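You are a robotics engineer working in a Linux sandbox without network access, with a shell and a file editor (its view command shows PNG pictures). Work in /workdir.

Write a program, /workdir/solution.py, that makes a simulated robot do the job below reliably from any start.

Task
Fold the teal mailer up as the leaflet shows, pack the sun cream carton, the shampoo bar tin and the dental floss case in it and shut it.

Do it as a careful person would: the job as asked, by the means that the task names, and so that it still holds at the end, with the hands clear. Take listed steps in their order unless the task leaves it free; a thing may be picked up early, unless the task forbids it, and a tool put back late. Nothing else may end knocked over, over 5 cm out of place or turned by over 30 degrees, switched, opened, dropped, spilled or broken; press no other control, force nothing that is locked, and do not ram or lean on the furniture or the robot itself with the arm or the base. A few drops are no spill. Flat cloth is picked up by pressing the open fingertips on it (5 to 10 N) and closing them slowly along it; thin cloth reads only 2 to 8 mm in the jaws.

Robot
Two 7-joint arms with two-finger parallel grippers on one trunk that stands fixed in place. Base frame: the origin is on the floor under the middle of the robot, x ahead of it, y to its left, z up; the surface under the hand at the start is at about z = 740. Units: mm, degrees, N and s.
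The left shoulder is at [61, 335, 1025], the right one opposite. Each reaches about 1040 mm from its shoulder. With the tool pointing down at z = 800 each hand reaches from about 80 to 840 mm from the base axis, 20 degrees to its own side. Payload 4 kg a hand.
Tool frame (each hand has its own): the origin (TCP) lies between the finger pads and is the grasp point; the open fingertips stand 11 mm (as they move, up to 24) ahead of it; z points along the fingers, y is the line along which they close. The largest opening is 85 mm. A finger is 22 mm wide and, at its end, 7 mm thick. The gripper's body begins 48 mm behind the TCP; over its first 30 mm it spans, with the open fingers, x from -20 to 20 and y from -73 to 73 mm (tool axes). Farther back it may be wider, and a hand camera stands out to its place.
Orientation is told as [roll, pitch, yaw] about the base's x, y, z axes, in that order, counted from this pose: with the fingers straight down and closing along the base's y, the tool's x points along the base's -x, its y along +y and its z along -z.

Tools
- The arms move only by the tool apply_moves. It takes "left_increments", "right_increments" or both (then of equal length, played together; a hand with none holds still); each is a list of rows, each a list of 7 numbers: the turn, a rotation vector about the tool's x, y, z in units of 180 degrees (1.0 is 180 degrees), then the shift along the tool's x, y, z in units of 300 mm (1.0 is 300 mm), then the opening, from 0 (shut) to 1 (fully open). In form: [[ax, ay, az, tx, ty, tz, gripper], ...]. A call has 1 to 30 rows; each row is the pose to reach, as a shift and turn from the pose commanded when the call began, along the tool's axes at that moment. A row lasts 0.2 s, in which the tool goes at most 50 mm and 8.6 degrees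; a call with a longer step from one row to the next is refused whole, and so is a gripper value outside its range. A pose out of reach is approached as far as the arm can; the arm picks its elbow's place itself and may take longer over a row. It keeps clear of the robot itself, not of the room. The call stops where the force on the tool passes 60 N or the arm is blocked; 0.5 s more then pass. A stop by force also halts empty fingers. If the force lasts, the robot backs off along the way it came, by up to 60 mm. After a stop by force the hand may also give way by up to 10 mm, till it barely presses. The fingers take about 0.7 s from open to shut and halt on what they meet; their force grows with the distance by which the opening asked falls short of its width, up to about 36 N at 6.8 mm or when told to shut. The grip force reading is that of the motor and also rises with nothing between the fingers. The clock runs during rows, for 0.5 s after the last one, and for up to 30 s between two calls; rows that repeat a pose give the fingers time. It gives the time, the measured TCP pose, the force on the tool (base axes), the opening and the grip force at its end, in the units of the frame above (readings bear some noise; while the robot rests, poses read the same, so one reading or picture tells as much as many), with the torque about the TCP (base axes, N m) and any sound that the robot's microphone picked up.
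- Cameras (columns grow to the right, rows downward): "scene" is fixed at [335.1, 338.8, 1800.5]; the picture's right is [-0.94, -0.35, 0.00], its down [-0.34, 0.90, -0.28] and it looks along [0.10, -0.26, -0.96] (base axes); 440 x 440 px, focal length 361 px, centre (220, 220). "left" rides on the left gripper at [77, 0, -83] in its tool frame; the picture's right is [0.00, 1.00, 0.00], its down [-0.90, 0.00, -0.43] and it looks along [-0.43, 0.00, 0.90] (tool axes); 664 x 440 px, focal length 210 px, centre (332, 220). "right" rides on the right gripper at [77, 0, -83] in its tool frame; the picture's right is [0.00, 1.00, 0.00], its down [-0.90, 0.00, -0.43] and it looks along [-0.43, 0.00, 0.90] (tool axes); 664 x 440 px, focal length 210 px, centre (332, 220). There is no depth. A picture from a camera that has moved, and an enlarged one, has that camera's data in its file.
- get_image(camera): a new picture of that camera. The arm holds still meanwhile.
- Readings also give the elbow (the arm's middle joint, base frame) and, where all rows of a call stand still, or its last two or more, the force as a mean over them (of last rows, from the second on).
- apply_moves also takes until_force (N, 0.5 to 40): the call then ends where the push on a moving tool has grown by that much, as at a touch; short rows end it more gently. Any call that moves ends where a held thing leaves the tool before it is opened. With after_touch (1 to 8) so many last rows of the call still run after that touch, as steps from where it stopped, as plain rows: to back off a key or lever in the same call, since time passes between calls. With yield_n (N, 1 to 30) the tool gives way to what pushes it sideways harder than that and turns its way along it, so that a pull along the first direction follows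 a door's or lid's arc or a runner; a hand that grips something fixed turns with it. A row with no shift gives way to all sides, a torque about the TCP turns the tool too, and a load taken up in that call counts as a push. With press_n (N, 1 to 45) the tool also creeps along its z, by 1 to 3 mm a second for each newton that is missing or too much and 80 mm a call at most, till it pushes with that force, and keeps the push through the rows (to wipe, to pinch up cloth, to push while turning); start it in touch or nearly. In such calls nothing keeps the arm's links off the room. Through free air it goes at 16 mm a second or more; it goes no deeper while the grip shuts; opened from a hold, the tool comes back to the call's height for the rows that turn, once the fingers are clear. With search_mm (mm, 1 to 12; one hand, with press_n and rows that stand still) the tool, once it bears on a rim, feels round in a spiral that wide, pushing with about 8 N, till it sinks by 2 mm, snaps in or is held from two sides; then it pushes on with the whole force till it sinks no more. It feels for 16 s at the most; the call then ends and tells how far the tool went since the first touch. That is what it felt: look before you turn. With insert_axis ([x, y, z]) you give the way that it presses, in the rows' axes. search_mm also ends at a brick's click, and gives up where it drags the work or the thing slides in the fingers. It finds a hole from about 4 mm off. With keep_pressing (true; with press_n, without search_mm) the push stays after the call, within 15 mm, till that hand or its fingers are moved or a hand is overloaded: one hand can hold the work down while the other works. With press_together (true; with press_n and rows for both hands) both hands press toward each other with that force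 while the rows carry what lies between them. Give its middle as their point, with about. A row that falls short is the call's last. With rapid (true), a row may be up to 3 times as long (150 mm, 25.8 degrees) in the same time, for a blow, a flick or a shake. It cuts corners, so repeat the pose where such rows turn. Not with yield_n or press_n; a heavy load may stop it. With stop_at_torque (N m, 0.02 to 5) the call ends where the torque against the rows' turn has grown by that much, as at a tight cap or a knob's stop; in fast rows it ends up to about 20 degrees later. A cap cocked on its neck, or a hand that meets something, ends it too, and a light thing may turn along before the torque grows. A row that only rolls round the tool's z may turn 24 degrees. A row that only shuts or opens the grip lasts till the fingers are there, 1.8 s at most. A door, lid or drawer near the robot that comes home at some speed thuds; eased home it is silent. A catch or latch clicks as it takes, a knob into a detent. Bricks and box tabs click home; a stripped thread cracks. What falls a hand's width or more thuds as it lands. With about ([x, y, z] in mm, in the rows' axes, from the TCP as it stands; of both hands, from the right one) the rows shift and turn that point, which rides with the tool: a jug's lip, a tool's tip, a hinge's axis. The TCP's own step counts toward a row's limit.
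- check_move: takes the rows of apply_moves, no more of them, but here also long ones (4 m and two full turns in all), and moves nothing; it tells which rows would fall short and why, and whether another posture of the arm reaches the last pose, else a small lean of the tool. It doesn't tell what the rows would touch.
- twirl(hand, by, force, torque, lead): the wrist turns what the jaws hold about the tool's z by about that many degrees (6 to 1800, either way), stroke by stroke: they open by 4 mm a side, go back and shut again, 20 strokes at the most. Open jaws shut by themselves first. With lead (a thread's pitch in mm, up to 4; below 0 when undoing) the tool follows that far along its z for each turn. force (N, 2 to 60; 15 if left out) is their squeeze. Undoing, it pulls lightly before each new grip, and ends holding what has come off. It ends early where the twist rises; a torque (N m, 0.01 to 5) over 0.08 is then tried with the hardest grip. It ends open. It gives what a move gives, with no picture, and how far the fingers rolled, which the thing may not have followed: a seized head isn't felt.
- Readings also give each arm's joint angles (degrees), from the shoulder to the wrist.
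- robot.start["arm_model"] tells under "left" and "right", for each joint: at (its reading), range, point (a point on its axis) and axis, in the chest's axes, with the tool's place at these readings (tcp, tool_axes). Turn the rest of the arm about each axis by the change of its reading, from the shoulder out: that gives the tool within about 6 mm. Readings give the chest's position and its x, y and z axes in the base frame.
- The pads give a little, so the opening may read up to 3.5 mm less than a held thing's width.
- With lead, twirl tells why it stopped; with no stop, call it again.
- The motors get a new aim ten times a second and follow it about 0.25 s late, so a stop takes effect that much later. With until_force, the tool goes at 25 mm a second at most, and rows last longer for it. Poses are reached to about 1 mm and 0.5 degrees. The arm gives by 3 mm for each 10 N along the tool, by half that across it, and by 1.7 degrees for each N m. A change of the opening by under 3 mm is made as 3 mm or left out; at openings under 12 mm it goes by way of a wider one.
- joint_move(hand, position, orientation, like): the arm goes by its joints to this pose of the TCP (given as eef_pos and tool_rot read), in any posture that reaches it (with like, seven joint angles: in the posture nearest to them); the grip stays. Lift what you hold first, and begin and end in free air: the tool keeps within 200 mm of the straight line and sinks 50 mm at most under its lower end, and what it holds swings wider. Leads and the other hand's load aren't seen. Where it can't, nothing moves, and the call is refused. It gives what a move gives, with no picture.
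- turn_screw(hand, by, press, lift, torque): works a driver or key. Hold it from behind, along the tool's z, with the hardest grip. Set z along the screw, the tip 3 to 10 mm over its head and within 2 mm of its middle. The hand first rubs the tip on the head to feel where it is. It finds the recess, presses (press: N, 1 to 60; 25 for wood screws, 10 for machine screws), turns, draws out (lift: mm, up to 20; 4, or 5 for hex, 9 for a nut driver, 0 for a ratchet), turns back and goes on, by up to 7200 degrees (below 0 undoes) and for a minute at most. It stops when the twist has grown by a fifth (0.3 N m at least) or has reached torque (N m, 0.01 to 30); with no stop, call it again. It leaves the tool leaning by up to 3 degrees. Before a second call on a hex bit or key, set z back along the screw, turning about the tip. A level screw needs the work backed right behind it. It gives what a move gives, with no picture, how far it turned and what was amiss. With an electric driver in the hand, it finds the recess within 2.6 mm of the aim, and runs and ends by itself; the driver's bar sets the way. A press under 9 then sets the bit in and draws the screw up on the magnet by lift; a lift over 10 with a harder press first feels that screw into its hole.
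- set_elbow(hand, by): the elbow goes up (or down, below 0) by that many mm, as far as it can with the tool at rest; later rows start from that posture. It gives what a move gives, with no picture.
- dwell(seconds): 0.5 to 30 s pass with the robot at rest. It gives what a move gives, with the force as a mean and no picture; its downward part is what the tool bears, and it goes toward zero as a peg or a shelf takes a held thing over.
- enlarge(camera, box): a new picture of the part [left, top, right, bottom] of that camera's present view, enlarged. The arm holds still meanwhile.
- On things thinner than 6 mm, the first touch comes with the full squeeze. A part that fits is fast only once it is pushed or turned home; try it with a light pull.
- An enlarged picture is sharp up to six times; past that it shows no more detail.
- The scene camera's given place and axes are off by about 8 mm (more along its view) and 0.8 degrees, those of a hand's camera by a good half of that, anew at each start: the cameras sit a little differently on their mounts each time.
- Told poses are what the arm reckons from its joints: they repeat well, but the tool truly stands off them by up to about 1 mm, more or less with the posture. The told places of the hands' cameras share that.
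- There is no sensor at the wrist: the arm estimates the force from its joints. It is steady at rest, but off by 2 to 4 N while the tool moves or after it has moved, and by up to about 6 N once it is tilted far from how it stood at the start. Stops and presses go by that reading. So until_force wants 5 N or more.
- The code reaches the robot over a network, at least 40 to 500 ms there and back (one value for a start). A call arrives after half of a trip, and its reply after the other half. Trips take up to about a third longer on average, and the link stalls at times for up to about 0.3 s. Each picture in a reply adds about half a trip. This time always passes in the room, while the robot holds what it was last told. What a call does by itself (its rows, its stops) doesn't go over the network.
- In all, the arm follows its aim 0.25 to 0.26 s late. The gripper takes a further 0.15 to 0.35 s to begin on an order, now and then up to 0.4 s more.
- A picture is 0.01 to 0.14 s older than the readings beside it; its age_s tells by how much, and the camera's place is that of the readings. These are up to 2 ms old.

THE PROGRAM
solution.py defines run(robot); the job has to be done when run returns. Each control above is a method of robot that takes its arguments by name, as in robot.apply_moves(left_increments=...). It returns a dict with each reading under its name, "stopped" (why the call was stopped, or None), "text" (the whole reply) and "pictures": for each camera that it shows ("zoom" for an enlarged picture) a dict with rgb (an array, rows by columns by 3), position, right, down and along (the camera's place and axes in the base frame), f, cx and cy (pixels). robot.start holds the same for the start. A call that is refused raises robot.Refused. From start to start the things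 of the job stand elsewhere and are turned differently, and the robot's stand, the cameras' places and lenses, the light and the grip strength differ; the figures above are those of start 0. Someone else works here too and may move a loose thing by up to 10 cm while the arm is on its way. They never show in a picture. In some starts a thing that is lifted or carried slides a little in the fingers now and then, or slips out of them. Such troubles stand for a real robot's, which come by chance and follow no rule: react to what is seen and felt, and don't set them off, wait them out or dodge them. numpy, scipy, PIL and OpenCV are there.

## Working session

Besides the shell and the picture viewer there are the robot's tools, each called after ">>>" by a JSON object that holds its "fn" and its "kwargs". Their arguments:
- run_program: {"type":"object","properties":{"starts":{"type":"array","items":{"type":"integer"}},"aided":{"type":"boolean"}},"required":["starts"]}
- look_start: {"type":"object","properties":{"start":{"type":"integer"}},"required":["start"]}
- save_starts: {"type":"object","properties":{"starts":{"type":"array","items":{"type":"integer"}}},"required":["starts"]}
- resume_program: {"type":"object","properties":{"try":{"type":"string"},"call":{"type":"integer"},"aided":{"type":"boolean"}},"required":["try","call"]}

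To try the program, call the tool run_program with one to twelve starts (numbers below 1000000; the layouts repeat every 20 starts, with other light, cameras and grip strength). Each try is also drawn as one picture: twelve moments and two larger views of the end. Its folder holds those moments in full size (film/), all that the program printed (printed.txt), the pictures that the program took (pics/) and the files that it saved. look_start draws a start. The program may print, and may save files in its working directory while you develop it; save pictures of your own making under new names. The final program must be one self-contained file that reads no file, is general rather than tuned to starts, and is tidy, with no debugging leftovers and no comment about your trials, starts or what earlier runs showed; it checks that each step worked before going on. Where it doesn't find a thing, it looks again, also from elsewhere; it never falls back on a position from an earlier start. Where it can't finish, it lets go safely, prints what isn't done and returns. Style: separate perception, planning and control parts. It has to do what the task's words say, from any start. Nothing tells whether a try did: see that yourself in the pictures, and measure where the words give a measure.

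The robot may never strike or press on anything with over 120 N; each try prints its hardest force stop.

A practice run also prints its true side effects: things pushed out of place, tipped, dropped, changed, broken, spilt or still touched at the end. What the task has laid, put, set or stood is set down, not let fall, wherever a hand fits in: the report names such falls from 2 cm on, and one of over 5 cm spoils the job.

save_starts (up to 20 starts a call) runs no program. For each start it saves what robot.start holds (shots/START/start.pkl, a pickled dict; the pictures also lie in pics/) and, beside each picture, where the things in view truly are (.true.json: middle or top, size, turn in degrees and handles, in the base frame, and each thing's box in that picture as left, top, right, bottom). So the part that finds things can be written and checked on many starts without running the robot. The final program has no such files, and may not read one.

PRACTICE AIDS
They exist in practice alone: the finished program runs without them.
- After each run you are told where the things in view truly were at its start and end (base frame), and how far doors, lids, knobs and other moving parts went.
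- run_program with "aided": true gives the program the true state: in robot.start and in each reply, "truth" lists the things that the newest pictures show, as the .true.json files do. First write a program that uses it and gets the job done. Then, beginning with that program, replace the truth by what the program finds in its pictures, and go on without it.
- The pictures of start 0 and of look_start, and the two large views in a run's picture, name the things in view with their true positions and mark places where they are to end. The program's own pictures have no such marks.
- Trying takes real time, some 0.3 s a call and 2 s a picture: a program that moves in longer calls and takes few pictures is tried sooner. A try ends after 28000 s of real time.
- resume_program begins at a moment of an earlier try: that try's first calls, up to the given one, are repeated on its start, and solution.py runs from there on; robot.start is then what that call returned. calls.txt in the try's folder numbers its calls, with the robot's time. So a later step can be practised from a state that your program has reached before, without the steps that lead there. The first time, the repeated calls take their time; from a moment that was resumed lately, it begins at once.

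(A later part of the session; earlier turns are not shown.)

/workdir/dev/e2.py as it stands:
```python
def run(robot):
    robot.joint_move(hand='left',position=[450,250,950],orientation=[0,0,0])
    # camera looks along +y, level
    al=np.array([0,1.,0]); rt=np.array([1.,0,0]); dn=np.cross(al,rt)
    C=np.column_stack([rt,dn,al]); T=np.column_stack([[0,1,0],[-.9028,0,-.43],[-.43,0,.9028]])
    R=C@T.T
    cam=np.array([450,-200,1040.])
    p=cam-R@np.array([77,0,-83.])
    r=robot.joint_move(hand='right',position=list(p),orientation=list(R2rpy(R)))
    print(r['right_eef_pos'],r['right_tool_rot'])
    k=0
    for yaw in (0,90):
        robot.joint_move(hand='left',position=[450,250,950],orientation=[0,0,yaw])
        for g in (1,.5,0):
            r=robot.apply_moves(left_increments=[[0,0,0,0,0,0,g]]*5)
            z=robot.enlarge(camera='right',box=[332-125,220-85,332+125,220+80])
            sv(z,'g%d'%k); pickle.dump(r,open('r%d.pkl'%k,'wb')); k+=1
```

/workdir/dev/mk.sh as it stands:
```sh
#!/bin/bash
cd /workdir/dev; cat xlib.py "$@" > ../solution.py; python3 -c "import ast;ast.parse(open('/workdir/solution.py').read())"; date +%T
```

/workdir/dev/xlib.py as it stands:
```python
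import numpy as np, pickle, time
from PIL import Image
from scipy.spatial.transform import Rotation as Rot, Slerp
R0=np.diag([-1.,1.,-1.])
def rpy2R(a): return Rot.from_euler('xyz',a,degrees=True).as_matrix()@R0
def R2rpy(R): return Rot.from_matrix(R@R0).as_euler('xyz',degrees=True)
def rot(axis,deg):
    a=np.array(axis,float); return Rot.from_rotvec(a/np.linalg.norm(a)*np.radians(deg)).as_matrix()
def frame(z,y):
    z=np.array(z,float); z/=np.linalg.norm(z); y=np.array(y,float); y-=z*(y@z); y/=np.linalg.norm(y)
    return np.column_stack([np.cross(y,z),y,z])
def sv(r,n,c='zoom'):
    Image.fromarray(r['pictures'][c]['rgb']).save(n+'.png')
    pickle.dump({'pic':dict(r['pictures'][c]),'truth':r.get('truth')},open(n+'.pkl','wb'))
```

>>> {"fn": "run_program", "kwargs": {"starts": [16]}}

```text
start 16: the program crashed; ended at 1 s after 2 calls; force stops 0; side effects: none; picture: runs/005_start16/film.png
truly, at the start (base frame, mm): teal mailer middle [391.0, 260.0, 741.0], turned -99.0 degrees; sun cream carton middle [580.0, -227.0, 756.0], turned 2.0 degrees; teal mailer inside top [395.0, 259.0, 743.0], turned -99.0 degrees; shampoo bar tin middle [570.0, -147.0, 755.0], turned -9.0 degrees; dental floss case middle [592.0, -62.0, 754.0], turned 5.0 degrees; teal mailer back wall middle [493.0, 243.0, 741.0], turned to -0.0 degrees (shut 90.0, open 0.0); teal mailer left back ear middle [513.0, 377.0, 741.0], turned to 0.0 degrees (shut 90.0, open 0.0); teal mailer lid middle [593.0, 227.0, 741.0], turned to -0.0 degrees (shut 90.0, open 0.0); teal mailer left outer wall middle [415.0, 403.0, 741.0], turned to 0.0 degrees (shut 90.0, open 0.0); teal mailer right back ear middle [469.0, 110.0, 741.0], turned to 0.0 degrees (shut 90.0, open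 0.0); teal mailer left lid wing middle [614.0, 349.0, 741.0], turned to 0.0 degrees (shut 90.0, open 0.0); teal mailer left wall top middle [421.0, 442.0, 741.0], turned to 0.0 degrees (shut 90.0, open 0.0); teal mailer front wall middle [289.0, 277.0, 741.0], turned to 0.0 degrees (shut 90.0, open 0.0); teal mailer right outer wall middle [367.0, 117.0, 741.0], turned to 0.0 degrees (shut 90.0, open 0.0); teal mailer right lid wing middle [573.0, 104.0, 741.0], turned to 0.0 degrees (shut 90.0, open 0.0); teal mailer left front ear middle [313.0, 410.0, 741.0], turned to -0.0 degrees (shut 90.0, open 0.0)
truly, at the end (base frame, mm): teal mailer middle [391.0, 260.0, 741.0], turned -99.0 degrees; sun cream carton middle [580.0, -227.0, 756.0], turned 2.0 degrees; teal mailer inside top [395.0, 259.0, 743.0], turned -99.0 degrees; shampoo bar tin middle [570.0, -147.0, 755.0], turned -9.0 degrees; dental floss case middle [592.0, -62.0, 754.0], turned 5.0 degrees; teal mailer back wall middle [493.0, 243.0, 741.0], turned to -0.0 degrees (shut 90.0, open 0.0); teal mailer right back ear middle [469.0, 110.0, 741.0], turned to 0.0 degrees (shut 90.0, open 0.0); teal mailer left back ear middle [513.0, 377.0, 741.0], turned to 0.0 degrees (shut 90.0, open 0.0); teal mailer lid middle [593.0, 227.0, 741.0], turned to -0.0 degrees (shut 90.0, open 0.0); teal mailer right outer wall middle [367.0, 117.0, 741.0], turned to 0.0 degrees (shut 90.0, open 0.0); teal mailer left outer wall middle [415.0, 403.0, 741.0], turned to 0.0 degrees (shut 90.0, open 0.0); teal mailer front wall middle [289.0, 277.0, 741.0], turned to 0.0 degrees (shut 90.0, open 0.0); teal mailer right lid wing middle [573.0, 104.0, 741.0], turned to 0.0 degrees (shut 90.0, open 0.0); teal mailer left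 lid wing middle [614.0, 349.0, 741.0], turned to 0.0 degrees (shut 90.0, open 0.0); teal mailer right wall top middle [361.0, 78.0, 741.0], turned to 0.0 degrees (shut 90.0, open 0.0); teal mailer left wall top middle [421.0, 442.0, 741.0], turned to 0.0 degrees (shut 90.0, open 0.0)
truly, parts that move: teal mailer back wall turns from 90 (shut) to 0 (open) degrees: -0 at the start, -0 to -0 on the way, -0 at the end; teal mailer left back ear turns from 90 (shut) to 0 (open) degrees: 0 at the start, 0 to 0 on the way, 0 at the end; teal mailer lid turns from 90 (shut) to 0 (open) degrees: -0 at the start, -0 to -0 on the way, -0 at the end; teal mailer left outer wall turns from 90 (shut) to 0 (open) degrees: 0 at the start, 0 to 0 on the way, 0 at the end; teal mailer right back ear turns from 90 (shut) to 0 (open) degrees: 0 at the start, 0 to 0 on the way, 0 at the end; teal mailer left lid wing turns from 90 (shut) to 0 (open) degrees: 0 at the start, 0 to 0 on the way, 0 at the end; teal mailer left wall top turns from 90 (shut) to 0 (open) degrees: 0 at the start, 0 to 0 on the way, 0 at the end; teal mailer front wall turns from 90 (shut) to 0 (open) degrees: 0 at the start, 0 to 0 on the way, 0 at the end
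Traceback (most recent call last):
  File "solution.py", line 23, in run
    r=robot.joint_move(hand='right',position=list(p),orientation=list(R2rpy(R)))
Refused: it found no way there; nothing moved
```

```bash
cd /workdir/dev; python3 - <<'EOF'
import re
s=open('e2.py').read()
s=s.replace("rt=np.array([1.,0,0])","rt=np.array([-1.,0,0])").replace("[450,-200,1040.]","[450,-150,1040.]")
open('e2.py','w').write(s)
EOF
./mk.sh e2.py; python3 -c "
import importlib
for m in ['matplotlib','mujoco','trimesh','numba','sklearn','skimage','shapely']:
    try: importlib.import_module(m); print(m,'ok')
    except Exception as e: print(m,'no')
"
```

```text
05:04:50
matplotlib no
mujoco ok
trimesh no
numba no
sklearn no
skimage no
shapely no
```

>>> {"fn": "run_program", "kwargs": {"starts": [16], "aided": true}}

```text
start 16: the program ran to its end; ended at 31 s after 16 calls; force stops 0; side effects: none; picture: runs/006_start16/film.png
truly, at the start (base frame, mm): teal mailer middle [391.0, 260.0, 741.0], turned -99.0 degrees; sun cream carton middle [580.0, -227.0, 756.0], turned 2.0 degrees; teal mailer inside top [395.0, 259.0, 743.0], turned -99.0 degrees; shampoo bar tin middle [570.0, -147.0, 755.0], turned -9.0 degrees; dental floss case middle [592.0, -62.0, 754.0], turned 5.0 degrees; teal mailer back wall middle [493.0, 243.0, 741.0], turned to -0.0 degrees (shut 90.0, open 0.0); teal mailer left back ear middle [513.0, 377.0, 741.0], turned to 0.0 degrees (shut 90.0, open 0.0); teal mailer lid middle [593.0, 227.0, 741.0], turned to -0.0 degrees (shut 90.0, open 0.0); teal mailer left outer wall middle [415.0, 403.0, 741.0], turned to 0.0 degrees (shut 90.0, open 0.0); teal mailer right back ear middle [469.0, 110.0, 741.0], turned to 0.0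 degrees (shut 90.0, open 0.0); teal mailer left lid wing middle [614.0, 349.0, 741.0], turned to 0.0 degrees (shut 90.0, open 0.0); teal mailer left wall top middle [421.0, 442.0, 741.0], turned to 0.0 degrees (shut 90.0, open 0.0); teal mailer front wall middle [289.0, 277.0, 741.0], turned to 0.0 degrees (shut 90.0, open 0.0); teal mailer right outer wall middle [367.0, 117.0, 741.0], turned to 0.0 degrees (shut 90.0, open 0.0); teal mailer right lid wing middle [573.0, 104.0, 741.0], turned to 0.0 degrees (shut 90.0, open 0.0); teal mailer left front ear middle [313.0, 410.0, 741.0], turned to -0.0 degrees (shut 90.0, open 0.0)
truly, at the end (base frame, mm): teal mailer middle [391.0, 260.0, 741.0], turned -99.0 degrees; sun cream carton middle [580.0, -227.0, 756.0], turned 2.0 degrees; teal mailer inside top [395.0, 259.0, 743.0], turned -99.0 degrees; shampoo bar tin middle [570.0, -147.0, 755.0], turned -9.0 degrees; dental floss case middle [592.0, -62.0, 754.0], turned 5.0 degrees; teal mailer back wall middle [493.0, 243.0, 741.0], turned to -0.0 degrees (shut 90.0, open 0.0); teal mailer right back ear middle [469.0, 110.0, 741.0], turned to 0.0 degrees (shut 90.0, open 0.0); teal mailer left back ear middle [513.0, 377.0, 741.0], turned to 0.0 degrees (shut 90.0, open 0.0); teal mailer lid middle [593.0, 227.0, 741.0], turned to -0.0 degrees (shut 90.0, open 0.0); teal mailer right outer wall middle [367.0, 117.0, 741.0], turned to 0.0 degrees (shut 90.0, open 0.0); teal mailer left outer wall middle [415.0, 403.0, 741.0], turned to 0.0 degrees (shut 90.0, open 0.0); teal mailer front wall middle [289.0, 277.0, 741.0], turned to 0.0 degrees (shut 90.0, open 0.0); teal mailer right lid wing middle [573.0, 104.0, 741.0], turned to 0.0 degrees (shut 90.0,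 open 0.0); teal mailer left lid wing middle [614.0, 349.0, 741.0], turned to 0.0 degrees (shut 90.0, open 0.0); teal mailer right wall top middle [361.0, 78.0, 741.0], turned to 0.0 degrees (shut 90.0, open 0.0); teal mailer left wall top middle [421.0, 442.0, 741.0], turned to 0.0 degrees (shut 90.0, open 0.0)
truly, parts that move: teal mailer back wall turns from 90 (shut) to 0 (open) degrees: -0 at the start, -0 to -0 on the way, -0 at the end; teal mailer left back ear turns from 90 (shut) to 0 (open) degrees: 0 at the start, 0 to 0 on the way, 0 at the end; teal mailer lid turns from 90 (shut) to 0 (open) degrees: -0 at the start, -0 to -0 on the way, -0 at the end; teal mailer left outer wall turns from 90 (shut) to 0 (open) degrees: 0 at the start, 0 to 0 on the way, 0 at the end; teal mailer right back ear turns from 90 (shut) to 0 (open) degrees: 0 at the start, 0 to 0 on the way, 0 at the end; teal mailer left lid wing turns from 90 (shut) to 0 (open) degrees: 0 at the start, 0 to 0 on the way, 0 at the end; teal mailer left wall top turns from 90 (shut) to 0 (open) degrees: 0 at the start, 0 to 0 on the way, 0 at the end; teal mailer front wall turns from 90 (shut) to 0 (open) degrees: 0 at the start, 0 to 0 on the way, 0 at the end
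[450.1, -42.0, 1074.1] [-0.5, -64.3, 90.6]
```

```bash
cd /workdir/runs/006_start16; cat > /workdir/dev/gortho.py <<'EOF'
import pickle,numpy as np,cv2,sys
sys.path.insert(0,'/workdir/dev')
from xlib import *
S=2.6
outs=[]
for k in [2,3,4,5]:
    p=pickle.load(open(f'g{k}.pkl','rb'))['pic']; r=pickle.load(open(f'r{k}.pkl','rb'))
    R=rpy2R(r['left_tool_rot']); c=np.array(r['left_eef_pos'])
    Z,A=np.meshgrid(np.arange(-260,40,1/S),np.arange(-100,110,1/S),indexing='ij')
    ax=R[:,0] if k<3 else R[:,1]
    P=c+Z[...,None]*R[:,2]+A[...,None]*ax
    d=P-np.array(p['position']); z=d@np.array(p['along'])
    x=(d@np.array(p['right']))/z*p['f']+p['cx']-.5; y=(d@np.array(p['down']))/z*p['f']+p['cy']-.5
    im=cv2.remap(p['rgb'],x.astype('f'),y.astype('f'),cv2.INTER_CUBIC)
    im=(255*(im/255.)**.5).astype(np.uint8)
    for a in range(-250,41,25):
        yy=int((a+260)*S); cv2.putText(im,str(a),(0,yy+5),0,.4,(255,255,0))
        for b in range(-75,101,25):
            cv2.drawMarker(im,(int((b+100)*S),yy),(255,0,0),0,5)
    for b in range(-75,101,25): cv2.putText(im,str(b),(int((b+100)*S)-10,12),0,.4,(255,255,0))
    outs.append(im)
cv2.imwrite('/tmp/g.png',np.hstack(outs)[...,::-1])
EOF
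python3 /workdir/dev/gortho.py
```

```text
(no output)
```

View /tmp/g.png

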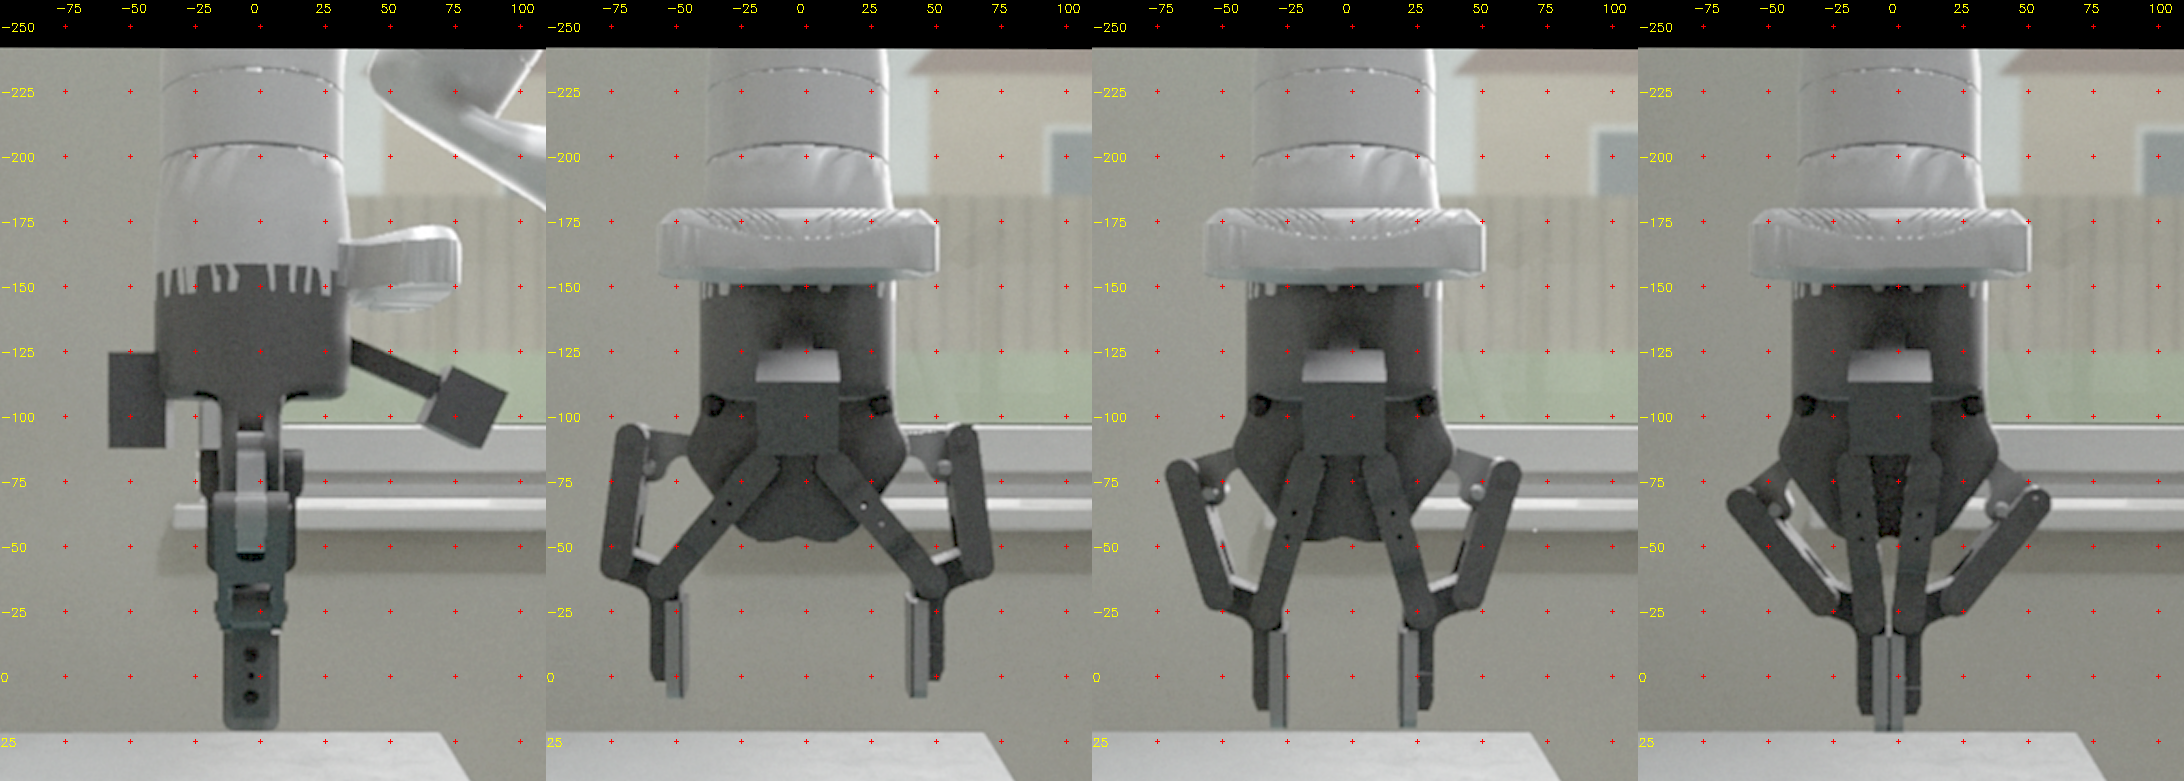

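```bash
cd /workdir/dev; cat >> xlib.py <<'EOF'

SH={'teal mailer back wall':'B','teal mailer front wall':'F','teal mailer lid':'Lid','teal mailer tuck flap':'T'}
for s_,c_ in (('left','l'),('right','r')):
    for n_,a_ in (('back ear','BE'),('front ear','FE'),('outer wall','O'),('wall top','W'),('inner wall','I'),('lid wing','G')):
        SH['teal mailer %s %s'%(s_,n_)]=c_+a_
np.set_printoptions(precision=1,suppress=True,linewidth=200)
class X:
    def __init__(s,robot):
        s.robot=robot; s.r=robot.start; s.th={}; s.cmd={}; s.g={}; s.n=0
        for h in ('left','right'):
            s.sync(h); w=s.r[h+'_width']; s.g[h]=0. if w<6 else min(1.,w/85.)
        s.upd(s.r)
    def upd(s,r):
        if 'left_eef_pos' in r: s.r=r
        s.cur={}
        for t in r.get('truth') or []: s.th[t['name']]=t; s.cur[t['name']]=t
        return r
    def meas(s,h): return np.array(s.r[h+'_eef_pos']),rpy2R(s.r[h+'_tool_rot'])
    def sync(s,h): s.cmd[h]=s.meas(h)
    def setframe(s):
        t=s.th['teal mailer']; c=np.array(t['centre']); c[2]=740
        a=np.radians(t['yaw']+90)
        s.o=c; s.M=rot([0,0,1],np.degrees(a))
    def W(s,p): return s.o+s.M@np.array(p,float)
    def L(s,p): return s.M.T@(np.array(p,float)-s.o)
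    def pose(s,tip,z,y,d=24.):
        R=s.M@frame(z,y); return (s.W(tip)-d*R[:,2],R)
    def tip(s,h,d=24.):
        p,R=s.meas(h); return s.L(p+d*R[:,2])
    def force(s,h): return s.M.T@np.array(s.r.get(h+'_mean force',s.r[h+'_wrist_force']))
    def ang(s):
        m=s.cur.get('teal mailer')
        return ' '.join('%s=%.0f'%(SH[n],t['now']) for n,t in sorted(s.cur.items(),key=lambda a:SH.get(a[0],'')) if n in SH and abs(t['now'])>.4)+(' | box %s yaw %.0f tilt %s'%(s.L(m['centre']),m['yaw'],m['tilt']) if m else '')
    def log(s,tag='',hs=('left','right')):
        print('%s t=%.0f'%(tag,s.r['t']),*['%s tip%s F%s w%.0f'%(h[0].upper(),s.tip(h),s.force(h),s.r[h+'_width']) for h in hs],'|',s.ang(),s.r['stopped'] or '',s.r.get('sound','') or '')
    def look(s,name=None,cam='scene',box=None):
        r=s.robot.enlarge(camera=cam,box=box) if box else s.robot.get_image(camera=cam)
        st=s.r; s.upd(r); s.r=st
        if name: sv(r,name,'zoom' if box else cam)
        return r
    def zoom(s,name,ctr=(20,0,50),half=230):
        p=s.robot.start['pictures'].get('scene') or s.scene
        d=s.W(ctr)-np.array(p['position']); z=d@np.array(p['along'])
        x=d@np.array(p['right'])/z*p['f']+p['cx']; y=d@np.array(p['down'])/z*p['f']+p['cy']; k=half/z*p['f']
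        return s.look(name,'scene',[int(max(0,x-k)),int(max(0,y-k)),int(min(440,x+k)),int(min(440,y+k))])
    def jm(s,h,pose,like=None):
        kw={} if like is None else {'like':list(like)}
        s.upd(s.robot.joint_move(hand=h,position=[float(v) for v in pose[0]],orientation=[float(v) for v in R2rpy(pose[1])],**kw)); s.sync(h)
    def move(s,left=None,right=None,step=30.,astep=8.,hold=0,**kw):
        """each: list of (p,R) or (p,R,g); equal length if both."""
        W={h:(w if isinstance(w,list) else [w]) for h,w in (('left',left),('right',right)) if w is not None}
        n=max(len(w) for w in W.values()); rows={h:[] for h in W}
        cur={h:s.cmd[h]+(s.g[h],) for h in W}
        for i in range(n):
            tg={h:(lambda a,h=h:a if len(a)==3 else a+(cur[h][2],))(tuple(W[h][min(i,len(W[h])-1)])) for h in W}
            m=1
            for h in W:
                m=max(m,int(np.ceil(np.linalg.norm(tg[h][0]-cur[h][0])/step)),int(np.ceil(np.degrees(Rot.from_matrix(cur[h][1].T@tg[h][1]).magnitude())/astep)))
            for h in W:
                rv=Rot.from_matrix(cur[h][1].T@tg[h][1]).as_rotvec()
                for k in range(1,m+1):
                    f=k/m; rows[h].append((cur[h][0]*(1-f)+tg[h][0]*f,cur[h][1]@Rot.from_rotvec(rv*f).as_matrix(),cur[h][2]*(1-f)+tg[h][2]*f))
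            cur=tg
        for h in W: rows[h]+=[rows[h][-1]]*hold
        N=len(next(iter(rows.values())))
        for a in range(0,N,30):
            args={}
            for h in W:
                p0,R0_=s.cmd[h]
                args[h+'_increments']=[[float(v) for v in list(Rot.from_matrix(R0_.T@R).as_rotvec()/np.pi)+list(R0_.T@(p-p0)/300)+[np.clip(g,0,1)]] for p,R,g in rows[h][a:a+30]]
            r=s.upd(s.robot.apply_moves(**args,**kw))
            for h in W:
                p,R,g=rows[h][a:a+30][-1]; s.cmd[h]=(p,R); s.g[h]=g
                if r['stopped'] or 'press_n' in kw or 'yield_n' in kw: s.sync(h)
            if r['stopped']: break
        return r
    def mv(s,h,w,**kw): return s.move(**{h:w},**kw)
    def grip(s,h,g,n=4): return s.mv(h,s.cmd[h]+(g,),hold=n)
    def shift(s,h,d,**kw): return s.mv(h,(s.cmd[h][0]+s.M@np.array(d,float),s.cmd[h][1]),**kw)
DOWN=[0,0,-1]
def lean(du,dv,deg):
    d=np.array([du,dv,0.]); d/=np.linalg.norm(d); a=np.radians(deg)
    return -d*np.sin(a)+np.array([0,0,-np.cos(a)])
EOF
cat > e3.py <<'EOF'
def run(robot):
    x=X(robot); x.setframe()
    x.move(right=x.pose([30,-60,80],lean(0.5,-1,35),[-1,0,0])+(0,),left=x.pose([-160,60,80],DOWN,[0,1,0])+(0,))
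    x.log('above')
    r=x.mv('right',x.pose([30,-60,-5],lean(0.5,-1,35),[-1,0,0]),until_force=10); x.log('touch'); print(r['text'])
    x.shift('right',[0,0,-3],hold=3); x.log('press')
    x.mv('left',x.pose([-160,60,10],DOWN,[0,1,0]))
    x.mv('left',x.pose([-160,60,-4],DOWN,[0,1,0]),hold=3); x.log('down')
    x.zoom('a')
    for d in range(-158,-146,1):
        x.mv('left',x.pose([d,60,-4],DOWN,[0,1,0]),hold=2); x.log('in %d'%d)
        if abs(x.force('left')[0])>6: break
    L=-(d+11)-66.5
    for a in (5,10,20,30,45,60):
        x.mv('left',x.pose([-66.5-L*np.cos(np.radians(a))-11,60,-4+L*np.sin(np.radians(a))],DOWN,[0,1,0]),hold=2); x.log('arc %d'%a)
    x.zoom('b')
    for u in (-100,-85,-70,-55,-40):
        x.mv('left',x.pose([u,60,50],DOWN,[0,1,0]),hold=2); x.log('push %d'%u)
        x.mv('left',x.pose([-150,60,50],DOWN,[0,1,0]),hold=5); x.log('  rel')
    x.zoom('c'); x.log()
    x.upd(robot.dwell(seconds=20)); x.log('20s')
EOF
./mk.sh e3.py
```

```text
05:06:04
```

>>> {"fn": "run_program", "kwargs": {"starts": [16], "aided": true}}

```text
start 16: the program ran to its end; ended at 71 s after 37 calls; force stops 0; side effects: none; picture: runs/007_start16/film.png
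truly, at the start (base frame, mm): teal mailer middle [391.0, 260.0, 741.0], turned -99.0 degrees; sun cream carton middle [580.0, -227.0, 756.0], turned 2.0 degrees; teal mailer inside top [395.0, 259.0, 743.0], turned -99.0 degrees; shampoo bar tin middle [570.0, -147.0, 755.0], turned -9.0 degrees; dental floss case middle [592.0, -62.0, 754.0], turned 5.0 degrees; teal mailer back wall middle [493.0, 243.0, 741.0], turned to -0.0 degrees (shut 90.0, open 0.0); teal mailer left back ear middle [513.0, 377.0, 741.0], turned to 0.0 degrees (shut 90.0, open 0.0); teal mailer lid middle [593.0, 227.0, 741.0], turned to -0.0 degrees (shut 90.0, open 0.0); teal mailer left outer wall middle [415.0, 403.0, 741.0], turned to 0.0 degrees (shut 90.0, open 0.0); teal mailer right back ear middle [469.0, 110.0, 741.0], turned to 0.0 degrees (shut 90.0, open 0.0); teal mailer left lid wing middle [614.0, 349.0, 741.0], turned to 0.0 degrees (shut 90.0, open 0.0); teal mailer left wall top middle [421.0, 442.0, 741.0], turned to 0.0 degrees (shut 90.0, open 0.0); teal mailer front wall middle [289.0, 277.0, 741.0], turned to 0.0 degrees (shut 90.0, open 0.0); teal mailer right outer wall middle [367.0, 117.0, 741.0], turned to 0.0 degrees (shut 90.0, open 0.0); teal mailer right lid wing middle [573.0, 104.0, 741.0], turned to 0.0 degrees (shut 90.0, open 0.0); teal mailer left front ear middle [313.0, 410.0, 741.0], turned to -0.0 degrees (shut 90.0, open 0.0)
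truly, at the end (base frame, mm): teal mailer middle [391.0, 260.0, 741.0], turned -99.0 degrees; sun cream carton middle [580.0, -227.0, 756.0], turned 2.0 degrees; teal mailer inside top [395.0, 259.0, 743.0], turned -99.0 degrees; shampoo bar tin middle [570.0, -147.0, 755.0], turned -9.0 degrees; dental floss case middle [592.0, -62.0, 754.0], turned 5.0 degrees; teal mailer right outer wall middle [367.0, 117.0, 741.0], turned to 0.0 degrees (shut 90.0, open 0.0); teal mailer right back ear middle [469.0, 110.0, 741.0], turned to 0.0 degrees (shut 90.0, open 0.0); teal mailer right wall top middle [361.0, 78.0, 741.0], turned to 0.0 degrees (shut 90.0, open 0.0); teal mailer back wall middle [493.0, 243.0, 741.0], turned to -0.0 degrees (shut 90.0, open 0.0); teal mailer right inner wall middle [354.0, 39.0, 741.0], turned to 0.0 degrees (shut 90.0, open 0.0); teal mailer right front ear middle [268.0, 143.0, 741.0], turned to -0.0 degrees (shut 90.0, open 0.0); teal mailer right lid wing middle [573.0, 104.0, 741.0], turned to 0.0 degrees (shut 90.0, open 0.0); teal mailer front wall middle [289.0, 277.0, 741.0], turned to 0.0 degrees (shut 90.0, open 0.0); teal mailer left front ear middle [313.0, 410.0, 741.0], turned to -0.0 degrees (shut 90.0, open 0.0); teal mailer lid middle [593.0, 227.0, 741.0], turned to -0.0 degrees (shut 90.0, open 0.0); teal mailer left outer wall middle [415.0, 403.0, 741.0], turned to 0.0 degrees (shut 90.0, open 0.0)
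truly, parts that move: teal mailer back wall turns from 90 (shut) to 0 (open) degrees: -0 at the start, -0 to -0 on the way, -0 at the end; teal mailer left back ear turns from 90 (shut) to 0 (open) degrees: 0 at the start, 0 to 0 on the way, 0 at the end; teal mailer lid turns from 90 (shut) to 0 (open) degrees: -0 at the start, -0 to -0 on the way, -0 at the end; teal mailer left outer wall turns from 90 (shut) to 0 (open) degrees: 0 at the start, 0 to 0 on the way, 0 at the end; teal mailer right back ear turns from 90 (shut) to 0 (open) degrees: 0 at the start, 0 to 0 on the way, 0 at the end; teal mailer left lid wing turns from 90 (shut) to 0 (open) degrees: 0 at the start, 0 to 0 on the way, 0 at the end; teal mailer left wall top turns from 90 (shut) to 0 (open) degrees: 0 at the start, 0 to 0 on the way, 0 at the end; teal mailer front wall turns from 90 (shut) to 0 (open) degrees: 0 at the start, 0 to 0 on the way, 0 at the end
35.1 -85.3  10. ] F[-0.8  1.3  0.3] w0 |  | box [0. 0. 1.] yaw -99 tilt 0  
arc 10 t=27 L tip[-121.6   56.5  106.6] F[-0.4 -0.9 -0.9] w0 R tip[ 35.1 -85.3  10. ] F[-0.8  1.3  0.2] w0 |  | box [0. 0. 1.] yaw -99 tilt 0  
arc 20 t=28 L tip[-119.1   56.5  117.9] F[ 0.1 -0.5  0.3] w0 R tip[ 35.1 -85.3  10. ] F[-0.8  1.3  0.3] w0 |  | box [0. 0. 1.] yaw -99 tilt 0  
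arc 30 t=29 L tip[-113.5   56.7  129.1] F[-0.5 -0.3 -0.2] w0 R tip[ 35.1 -85.3  10.1] F[-0.8  1.3  0.2] w0 |  | box [0. 0. 1.] yaw -99 tilt 0  
arc 45 t=30 L tip[-102.3   57.1  143.6] F[-0.2 -0.2 -0.2] w0 R tip[ 35.1 -85.2  10.1] F[-0.8  1.3  0.2] w0 |  | box [0. 0. 1.] yaw -99 tilt 0  
arc 60 t=32 L tip[-87.9  57.6 154.5] F[-0.2  0.8 -1.2] w0 R tip[ 35.1 -85.3  10.1] F[-1.7  1.7  0.4] w0 |  | box [0. 0. 1.] yaw -99 tilt 0  
push -100 t=33 L tip[-75.6  57.3 148.5] F[ 0.3 -0.2 -0.6] w0 R tip[ 35.1 -85.2  10.1] F[-1.9  2.1 -0.3] w0 |  | box [0. 0. 1.] yaw -99 tilt 0  
  rel t=35 L tip[-125.4   56.7  148.4] F[-0.2  0.2  0.5] w0 R tip[ 35.1 -85.3  10.1] F[-2.  2.  0.] w0 |  | box [0. 0. 1.] yaw -99 tilt 0  
push -85 t=36 L tip[-60.6  58.2 147.5] F[-0.4 -0.7 -0.1] w0 R tip[ 35.2 -85.3  10.1] F[-2.4  2.1 -0.2] w0 |  | box [0. 0. 1.] yaw -99 tilt 0  
  rel t=39 L tip[-125.4   57.   148.3] F[ 0.3 -0.3  0.1] w0 R tip[ 35.2 -85.2  10.1] F[-1.8  1.7 -0.2] w0 |  | box [0. 0. 1.] yaw -99 tilt 0  
push -70 t=40 L tip[-44.9  58.1 148.2] F[ 0.2 -0.2 -0.9] w0 R tip[ 35.4 -85.4  10.1] F[-1.7  1.7  0.5] w0 |  | box [0. 0. 1.] yaw -99 tilt 0  
  rel t=42 L tip[-125.5   57.1  147.8] F[ 0.4  0.1 -0.7] w0 R tip[ 35.1 -85.2  10.1] F[-1.7  1.2  0.3] w0 |  | box [0. 0. 1.] yaw -99 tilt 0  
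push -55 t=44 L tip[-30.1  58.2 148. ] F[ 0.3  0.3 -0.3] w0 R tip[ 35.2 -85.3  10.1] F[-1.8  1.   0.2] w0 |  | box [0. 0. 1.] yaw -99 tilt 0  
  rel t=46 L tip[-125.2   56.9  148.1] F[ 0.  -1.3 -0.2] w0 R tip[ 35.1 -85.2  10. ] F[-1.8  1.   0.1] w0 |  | box [0. 0. 1.] yaw -99 tilt 0  
push -40 t=48 L tip[-15.   58.5 147.9] F[-0.3 -0.2 -0. ] w0 R tip[ 35.2 -85.3  10.1] F[-1.8  1.4 -0.7] w0 |  | box [0. 0. 1.] yaw -99 tilt 0  
  rel t=50 L tip[-125.5   56.9  148.2] F[-0.2 -0.4 -0.6] w0 R tip[ 35.3 -85.3  10.1] F[-1.1  1.4 -0.5] w0 |  | box [0. 0. 1.] yaw -99 tilt 0  
 t=50 L tip[-125.5   56.9  148.2] F[-0.2 -0.4 -0.6] w0 R tip[ 35.3 -85.3  10.1] F[-1.1  1.4 -0.5] w0 |  | box [0. 0. 1.] yaw -99 tilt 0  
20s t=71 L tip[-125.5   56.9  148.2] F[ 0.1 -0.4 -0.6] w0 R tip[ 35.1 -85.3  10.1] F[-1.1  1.4 -0.6] w0 |  | box [0. 0. 1.] yaw -99 tilt 0
```

```bash
cd /workdir/runs/007_start16; head -32 printed.txt | cut -c1-260
```

```text
above t=3 L tip[-136.4   56.2   97.2] F[-0.5  0.2  0.4] w6 R tip[ 36.9 -80.7  97.9] F[-0.4  1.4  0.4] w7 |  | box [0. 0. 1.] yaw -99 tilt 0  
touch t=7 L tip[-136.1   56.    97.2] F[-0.5  0.2  0.3] w6 R tip[ 35.1 -85.   13.1] F[-1.3  1.8  0.1] w0 |  | box [0. 0. 1.] yaw -99 tilt 0  
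t: 7.1
left_eef_pos: [265.3, 336.6, 861.2]
left_tool_rot: [0.1, 0.0, -7.8]
left_wrist_force: [-0.5, 0.3, 0.3]
left_torque: [0.09, -0.25, 0.29]
left_width: 5.9
left_finger_force: 0.1
left_joint angles: [116.2, -54.1, 74.0, 145.0, 56.4, 69.5, 107.7]
left_elbow: [218.2, 627.9, 1276.0]
right_eef_pos: [415.6, 157.9, 773.2]
right_tool_rot: [15.9, -29.3, 74.2]
right_wrist_force: [-1.0, 2.0, 0.1]
right_torque: [-0.26, -0.24, 0.36]
right_width: 0.0
right_finger_force: 31.1
right_joint angles: [4.5, 77.9, -72.9, 91.2, 67.6, 41.1, 172.0]
right_elbow: [469.9, -308.2, 1119.0]
right joints allow a turn about the tool's z of: [360.0, -10.0]
chest position: [0.2, -0.2, 1024.8]
chest axes: [[1.0, 0.0, 0.0], [0.0, 1.0, 0.0], [0.0, 0.0, 1.0]]
press t=8 L tip[-136.1   56.    97.2] F[-0.5  0.1  0.3] w6 R tip[ 35.1 -85.3  10. ] F[-0.6  1.  -0.8] w0 |  | box [0. 0. 1.] yaw -99 tilt 0  
down t=11 L tip[-135.4   56.8   93.9] F[-0.7 -0.4  0.8] w0 R tip[ 35.1 -85.2  10.1] F[-0.8  1.3  0.3] w0 |  | box [0. 0. 1.] yaw -99 tilt 0  
in -158 t=12 L tip[-133.7   55.9   94.2] F[-0.2  0.   0.7] w0 R tip[ 35.1 -85.2  10. ] F[-0.8  1.3  0.3] w0 |  | box [0. 0. 1.] yaw -99 tilt 0  
in -157 t=13 L tip[-132.6   56.    94. ] F[-0.3  0.6  0.8] w0 R tip[ 35.1 -85.3  10.1] F[-0.8  1.3  0.3] w0 |  | box [0. 0. 1.] yaw -99 tilt 0  
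in -156 t=14 L tip[-131.7   56.1   94. ] F[-1.  -0.4 -0.5] w0 R tip[ 35.1 -85.2  10.1] F[-0.8  1.3  0.3] w0 |  | box [0. 0. 1.] yaw -99 tilt 0  
in -155 t=15 L tip[-130.6   56.1   94. ] F[-0.3 -0.2  0.8] w0 R tip[ 35.1 -85.3  10.1] F[-0.8  1.3  0.3] w0 |  | box [0. 0. 1.] yaw -99 tilt 0  
in -154 t=17 L tip[-129.8   56.2   94.1] F[-0.6 -0.2  0.3] w0 R tip[ 35.1 -85.2  10. ] F[-0.8  1.3  0.3] w0 |  | box [0. 0. 1.] yaw -99 tilt 0  
in -153 t=18 L tip[-128.8   56.    94. ] F[-0.5  1.3 -0.4] w0 R tip[ 35.1 -85.2  10.1] F[-0.8  1.3  0.3] w0 |  | box [0. 0. 1.] yaw -99 tilt 0  
in -152 t=19 L tip[-127.8   56.1   94.1] F[ 0.6 -1.  -0.2] w0 R tip[ 35.1 -85.2  10.1] F[-0.8  1.3  0.3] w0 |  | box [0. 0. 1.] yaw -99 tilt 0  
in -151 t=20 L tip[-126.8   56.1   94.1] F[-0.6 -0.2  0.4] w0 R tip[ 35.1 -85.2  10.1] F[-0.8  1.3  0.3] w0 |  | box [0. 0. 1.] yaw -99 tilt 0  
```

View /workdir/runs/007_start16/a.png

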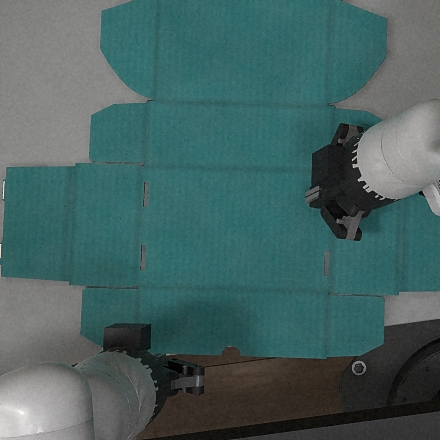

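```bash
cd /workdir/dev; cat > kin.py <<'EOF'
class Kin:
    def __init__(s,m,chest=(0,0,1024.9)):
        s.at=np.array(m['at']); s.rng=np.array(m['range']); s.pt=np.array(m['point'])+chest
        ax=np.array(m['axis']); s.ax=ax/np.linalg.norm(ax,axis=1)[:,None]
        s.tcp=np.array(m['tcp'])+chest; U,_,V=np.linalg.svd(np.array(m['tool_axes']).T); s.R=U@V
        s.K=[np.array([[0,-a[2],a[1]],[a[2],0,-a[0]],[-a[1],a[0],0]]) for a in s.ax]; s.K2=[k@k for k in s.K]
    def fk(s,q):
        R=np.eye(3); t=np.zeros(3); P=np.zeros((7,3)); A=np.zeros((7,3))
        d=np.radians(np.asarray(q)-s.at); sn=np.sin(d); cs=np.cos(d)
        for i in range(7):
            P[i]=R@s.pt[i]+t; A[i]=R@s.ax[i]
            R=R@(np.eye(3)+sn[i]*s.K[i]+(1-cs[i])*s.K2[i]); t=P[i]-R@s.pt[i]
        return R@s.tcp+t,R@s.R,P,A
    def ik(s,pose,q,it=60,margin=4,centre=0.):
        q=np.array(q,float); lo=s.rng[:,0]+margin; hi=s.rng[:,1]-margin
        for k in range(it):
            p,R,P,A=s.fk(q)
            e=np.r_[(pose[0]-p)/300,Rot.from_matrix(pose[1]@R.T).as_rotvec()]
            if np.abs(e).max()<5e-4 and (centre==0 or k>it//2): return q,True
            J=np.vstack([np.cross(A,p-P).T/300,A.T]); w=np.ones(7)
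            for _ in range(2):
                Jw=J*w; Ji=Jw.T@np.linalg.inv(Jw@Jw.T+1e-4*np.eye(6)); dq=np.degrees(Ji@e)*w
                if centre and k<=it//2:
                    z=(2*q-lo-hi)/(hi-lo); dq+=(np.eye(7)-Ji@Jw)@(-centre*z**7)*w
                bad=((q+dq<lo)&(dq<0))|((q+dq>hi)&(dq>0))
                if not bad.any(): break
                w[bad]=0
            q=np.clip(q+dq*min(1,20/max(1e-9,np.abs(dq).max())),lo,hi)
        return q,False
    def slack(s,q): return np.minimum(q-s.rng[:,0],s.rng[:,1]-q).min()
EOF
cat > t1.py <<'EOF'
from xlib import *
exec(open('kin.py').read())
d=pickle.load(open('../shots/0/start.pkl','rb'))
K={h:Kin(d['arm_model'][h]) for h in ('left','right')}
p,R,P,A=K['left'].fk([116.2, -54.1, 74.0, 145.0, 56.4, 69.5, 107.7]); print(p,R2rpy(R),P[3])
p,R,P,A=K['right'].fk([4.5, 77.9, -72.9, 91.2, 67.6, 41.1, 172.0]); print(p,R2rpy(R),P[3])
for h in K:
    p,R,P,A=K[h].fk(np.zeros(7)); print(p,R.round(2),P,A.round(2))
for s in range(20):
    d=pickle.load(open(f'../shots/{s}/start.pkl','rb')); print(s,d['left_joint angles'],d['right_joint angles'],d['pictures']['scene']['position'],d['pictures']['scene']['f'],d['pictures']['left']['f'],d['pictures']['right']['f'])
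EOF
python3 t1.py; python3 -c "
import os; os.environ['MUJOCO_GL']='osmesa'
import mujoco; print(mujoco.__version__)
m=mujoco.MjModel.from_xml_string('<mujoco><worldbody><geom size=\"1\"/></worldbody></mujoco>'); r=mujoco.Renderer(m); print('ok')" 2>&1 | tail -2
```

```text
[265.3 336.6 861.2] [ 0.1 -0.  -7.8] [ 217.9  628.2 1276.5]
[415.6 157.8 773.7] [ 15.9 -29.3  74.1] [ 469.7 -307.6 1119.1]
[  59.9  328.7 2069.6] [[-1. -0. -0.]
 [ 0. -1.  0.]
 [-0.  0.  1.]] [[  60.   330.   896.5]
 [  60.   335.3 1024.9]
 [  60.   341.7 1235.3]
 [  59.9  335.4 1445.7]
 [  59.9  329.  1654.2]
 [  59.9  328.9 1760.1]
 [  59.9  328.7 1927.6]] [[ 0.  0. -1.]
 [ 0.  1.  0.]
 [-0. -0.  1.]
 [ 0.  1. -0.]
 [-0. -0.  1.]
 [ 0.  1. -0.]
 [-0.  0.  1.]]
[  60.  -328.9 2069.5] [[-1.  0.  0.]
 [-0. -1. -0.]
 [ 0. -0.  1.]] [[  60.  -330.   896.5]
 [  60.  -335.3 1024.9]
 [  59.9 -341.7 1235.3]
 [  60.  -335.4 1445.7]
 [  60.1 -329.1 1654. ]
 [  60.  -328.9 1760. ]
 [  60.  -328.8 1927.5]] [[ 0.  0.  1.]
 [-0.  1.  0.]
 [ 0.  0. -1.]
 [-0.  1.  0.]
 [-0.  0. -1.]
 [-0.  1.  0.]
 [-0.  0. -1.]]
0 [7.2, 20.7, -30.7, 83.4, 10.6, 78.8, 141.8] [-25.7, 27.0, -53.9, 90.4, 22.5, 74.0, 148.5] [ 335.1  338.8 1800.5] 361.2 209.6 209.6
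1 [14.2, 24.2, -27.0, 81.0, 11.0, 77.4, 138.4] [-40.3, 31.3, -78.8, 83.5, 30.6, 89.8, 143.1] [ 257.7  745.3 1333.3] 411.2 209.6 209.6
2 [6.1, 17.7, -28.5, 82.1, 8.4, 82.3, 145.4] [-28.0, 30.1, -66.0, 80.7, 27.3, 86.3, 143.4] [ 365.2  193.2 1776.6] 400.7 209.6 209.6
3 [-25.2, 33.1, -68.0, 79.1, 30.4, 87.6, 139.5] [-22.2, 28.8, -56.8, 82.5, 24.1, 81.5, 145.2] [ 279.6   42.6 1793.1] 401.8 209.6 209.6
4 [-27.0, 38.6, -72.1, 86.5, 36.8, 81.8, 133.2] [4.2, 33.7, -36.1, 70.9, 19.4, 81.3, 141.5] [ 175.7  169.3 1784.1] 415.7 209.6 209.6
5 [-14.9, 29.5, -44.4, 90.5, 21.7, 68.9, 146.3] [-17.7, 33.0, -56.5, 83.4, 27.6, 78.3, 140.0] [ 242.4 -101.3 1730.1] 403.0 209.6 209.6
6 [-2.6, 19.7, -21.5, 81.8, 7.2, 79.8, 161.0] [-11.6, 32.4, -46.4, 86.2, 24.2, 71.6, 142.1] [ 105.2  -63.5 1754.9] 408.6 209.6 209.6
7 [0.6, 29.2, -28.4, 84.2, 14.3, 70.3, 149.2] [-23.7, 31.5, -62.2, 82.4, 27.8, 82.6, 141.6] [ 289.7   -7.2 1837.7] 365.0 209.6 209.6
8 [26.3, 21.5, 42.5, 95.0, -15.4, 69.4, -160.2] [4.4, 32.6, -31.4, 76.7, 16.9, 75.3, 143.9] [ 212.3    0.9 1749. ] 366.6 209.6 209.6
9 [-1.7, 21.9, -24.6, 78.6, 9.1, 81.5, 157.3] [-15.8, 31.5, -53.2, 81.8, 25.2, 79.2, 142.0] [ 273.4  559.2 2071.3] 488.8 209.6 209.6
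10 [3.6, 27.3, -25.9, 75.9, 11.8, 79.4, 150.8] [-26.7, 33.5, -56.5, 84.6, 28.2, 77.0, 148.3] [ 224.6  850.8 1382. ] 430.8 209.6 209.6
11 [-7.3, 29.4, -42.3, 78.0, 19.8, 80.0, 145.2] [-16.7, 28.0, -51.0, 79.2, 21.6, 82.8, 146.3] [ 225.1   73.4 1777.9] 429.7 209.6 209.6
12 [-18.7, 30.5, -46.1, 82.1, 22.1, 76.7, 151.4] [-23.9, 31.3, -56.6, 91.1, 27.1, 72.4, 142.8] [ 424.7   16.8 1799.6] 367.9 209.6 209.6
13 [-1.7, 15.6, -33.0, 88.0, 8.5, 78.9, 147.9] [-11.9, 30.7, -49.7, 77.8, 23.1, 81.8, 143.0] [ 302.5   55.9 1789.6] 387.6 209.6 209.6
14 [-22.7, 40.7, -69.9, 85.9, 38.5, 80.2, 130.7] [-13.5, 32.8, -48.8, 86.7, 25.4, 72.1, 141.3] [ 294.7    7.6 1826.7] 360.9 209.6 209.6
15 [4.7, 32.0, -29.3, 78.5, 15.6, 73.5, 145.3] [22.4, 40.5, 65.6, 76.5, -36.4, 85.2, -139.6] [ 118.1   29.  2162. ] 604.4 209.6 209.6
16 [137.3, -49.1, 82.8, 95.1, 48.6, 92.0, 124.1] [16.6, 22.3, -23.3, 74.0, 8.7, 85.3, 140.9] [ 389.3   90.1 1796.8] 397.0 209.6 209.6
17 [5.8, 20.2, -31.2, 84.5, 10.6, 78.2, 142.3] [-26.1, 32.5, -66.1, 82.5, 29.6, 83.9, 140.4] [ 474.7  236.4 1737. ] 383.2 209.6 209.6
18 [-29.3, 32.4, -64.9, 89.6, 29.8, 77.1, 141.1] [0.7, 21.2, -39.8, 81.5, 13.5, 82.1, 139.6] [  73.1   73.2 2042.9] 604.4 209.6 209.6
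19 [23.9, 18.0, -25.3, 85.7, 7.9, 77.8, 130.4] [-36.8, 39.3, -66.9, 82.1, 36.0, 81.9, 149.9] [ 361.1  322.4 1714.3] 381.3 209.6 209.6
                                        ^^^^^^^^^^^^^^^^
AttributeError: 'NoneType' object has no attribute 'glGetError'
```

```bash
cd /workdir/dev; cat kin.py >> xlib.py; python3 - <<'EOF'
s=open('xlib.py').read()
s=s.replace("        print('%s t=%.0f'%(tag,s.r['t']),","        P('%s t=%.0f'%(tag,s.r['t']),")
s=s.replace("class X:","def P(*a):\n    with open('log.txt','a') as f: print(*a,file=f)\nclass X:")
s=s.replace("s.n=0\n","s.n=0\n        s.K={h:Kin(ARM[h]) for h in ARM}\n")
s=s.replace("            if r['stopped']: break\n","""            for h in W:
                e=np.linalg.norm(s.meas(h)[0]-s.cmd[h][0])
                if e>12: P('SHORT',h,round(e),s.q(h)); s.sync(h)
            if r['stopped']: break
""")
s=s.replace("    def mv(s,","""    def q(s,h): return np.array(s.r[h+'_joint angles'])
    def go(s,h,pose,then=None):
        best=None; rs=np.random.RandomState(0); K=s.K[h]
        for i in range(12):
            q,ok=K.ik(pose,np.clip(s.q(h)+(rs.randn(7)*[30,20,40,10,60,20,90] if i else 0),K.rng[:,0],K.rng[:,1]),centre=3.)
            if not ok: continue
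            sl=K.slack(q); q2=q
            for p in then or []:
                q2,ok=K.ik(p,q2); sl=min(sl,K.slack(q2)) if ok else -50
            sc=min(sl,25)-.03*np.abs(q-s.q(h)).sum()-.1*max(0,1200-K.fk(q)[2][3][2])
            if best is None or sc>best[0]: best=(sc,q)
        s.jm(h,pose,best[1])
    def mv(s,""")
import pickle
d=pickle.load(open('../shots/0/start.pkl','rb'))
s+="\nARM=%r\n"%d['arm_model']
open('xlib.py','w').write(s)
s=open('e3.py').read()
s=s.replace("""    x.move(right=x.pose([30,-60,80],lean(0.5,-1,35),[-1,0,0])+(0,),left=x.pose([-160,60,80],DOWN,[0,1,0])+(0,))
""","""    x.move(left=x.cmd['left']+(0,),right=x.cmd['right']+(0,),hold=3)
    x.go('left',x.pose([-160,60,80],DOWN,[0,1,0]))
    x.go('right',x.pose([30,-60,40],lean(0.5,-1,35),[0,1,0]))
""").replace("[-1,0,0]","[0,1,0]").replace("print(r['text'])","P(r['text'])").replace(",-4",",0.5")
open('e3.py','w').write(s)
EOF
./mk.sh e3.py
```

```text
05:07:41
```

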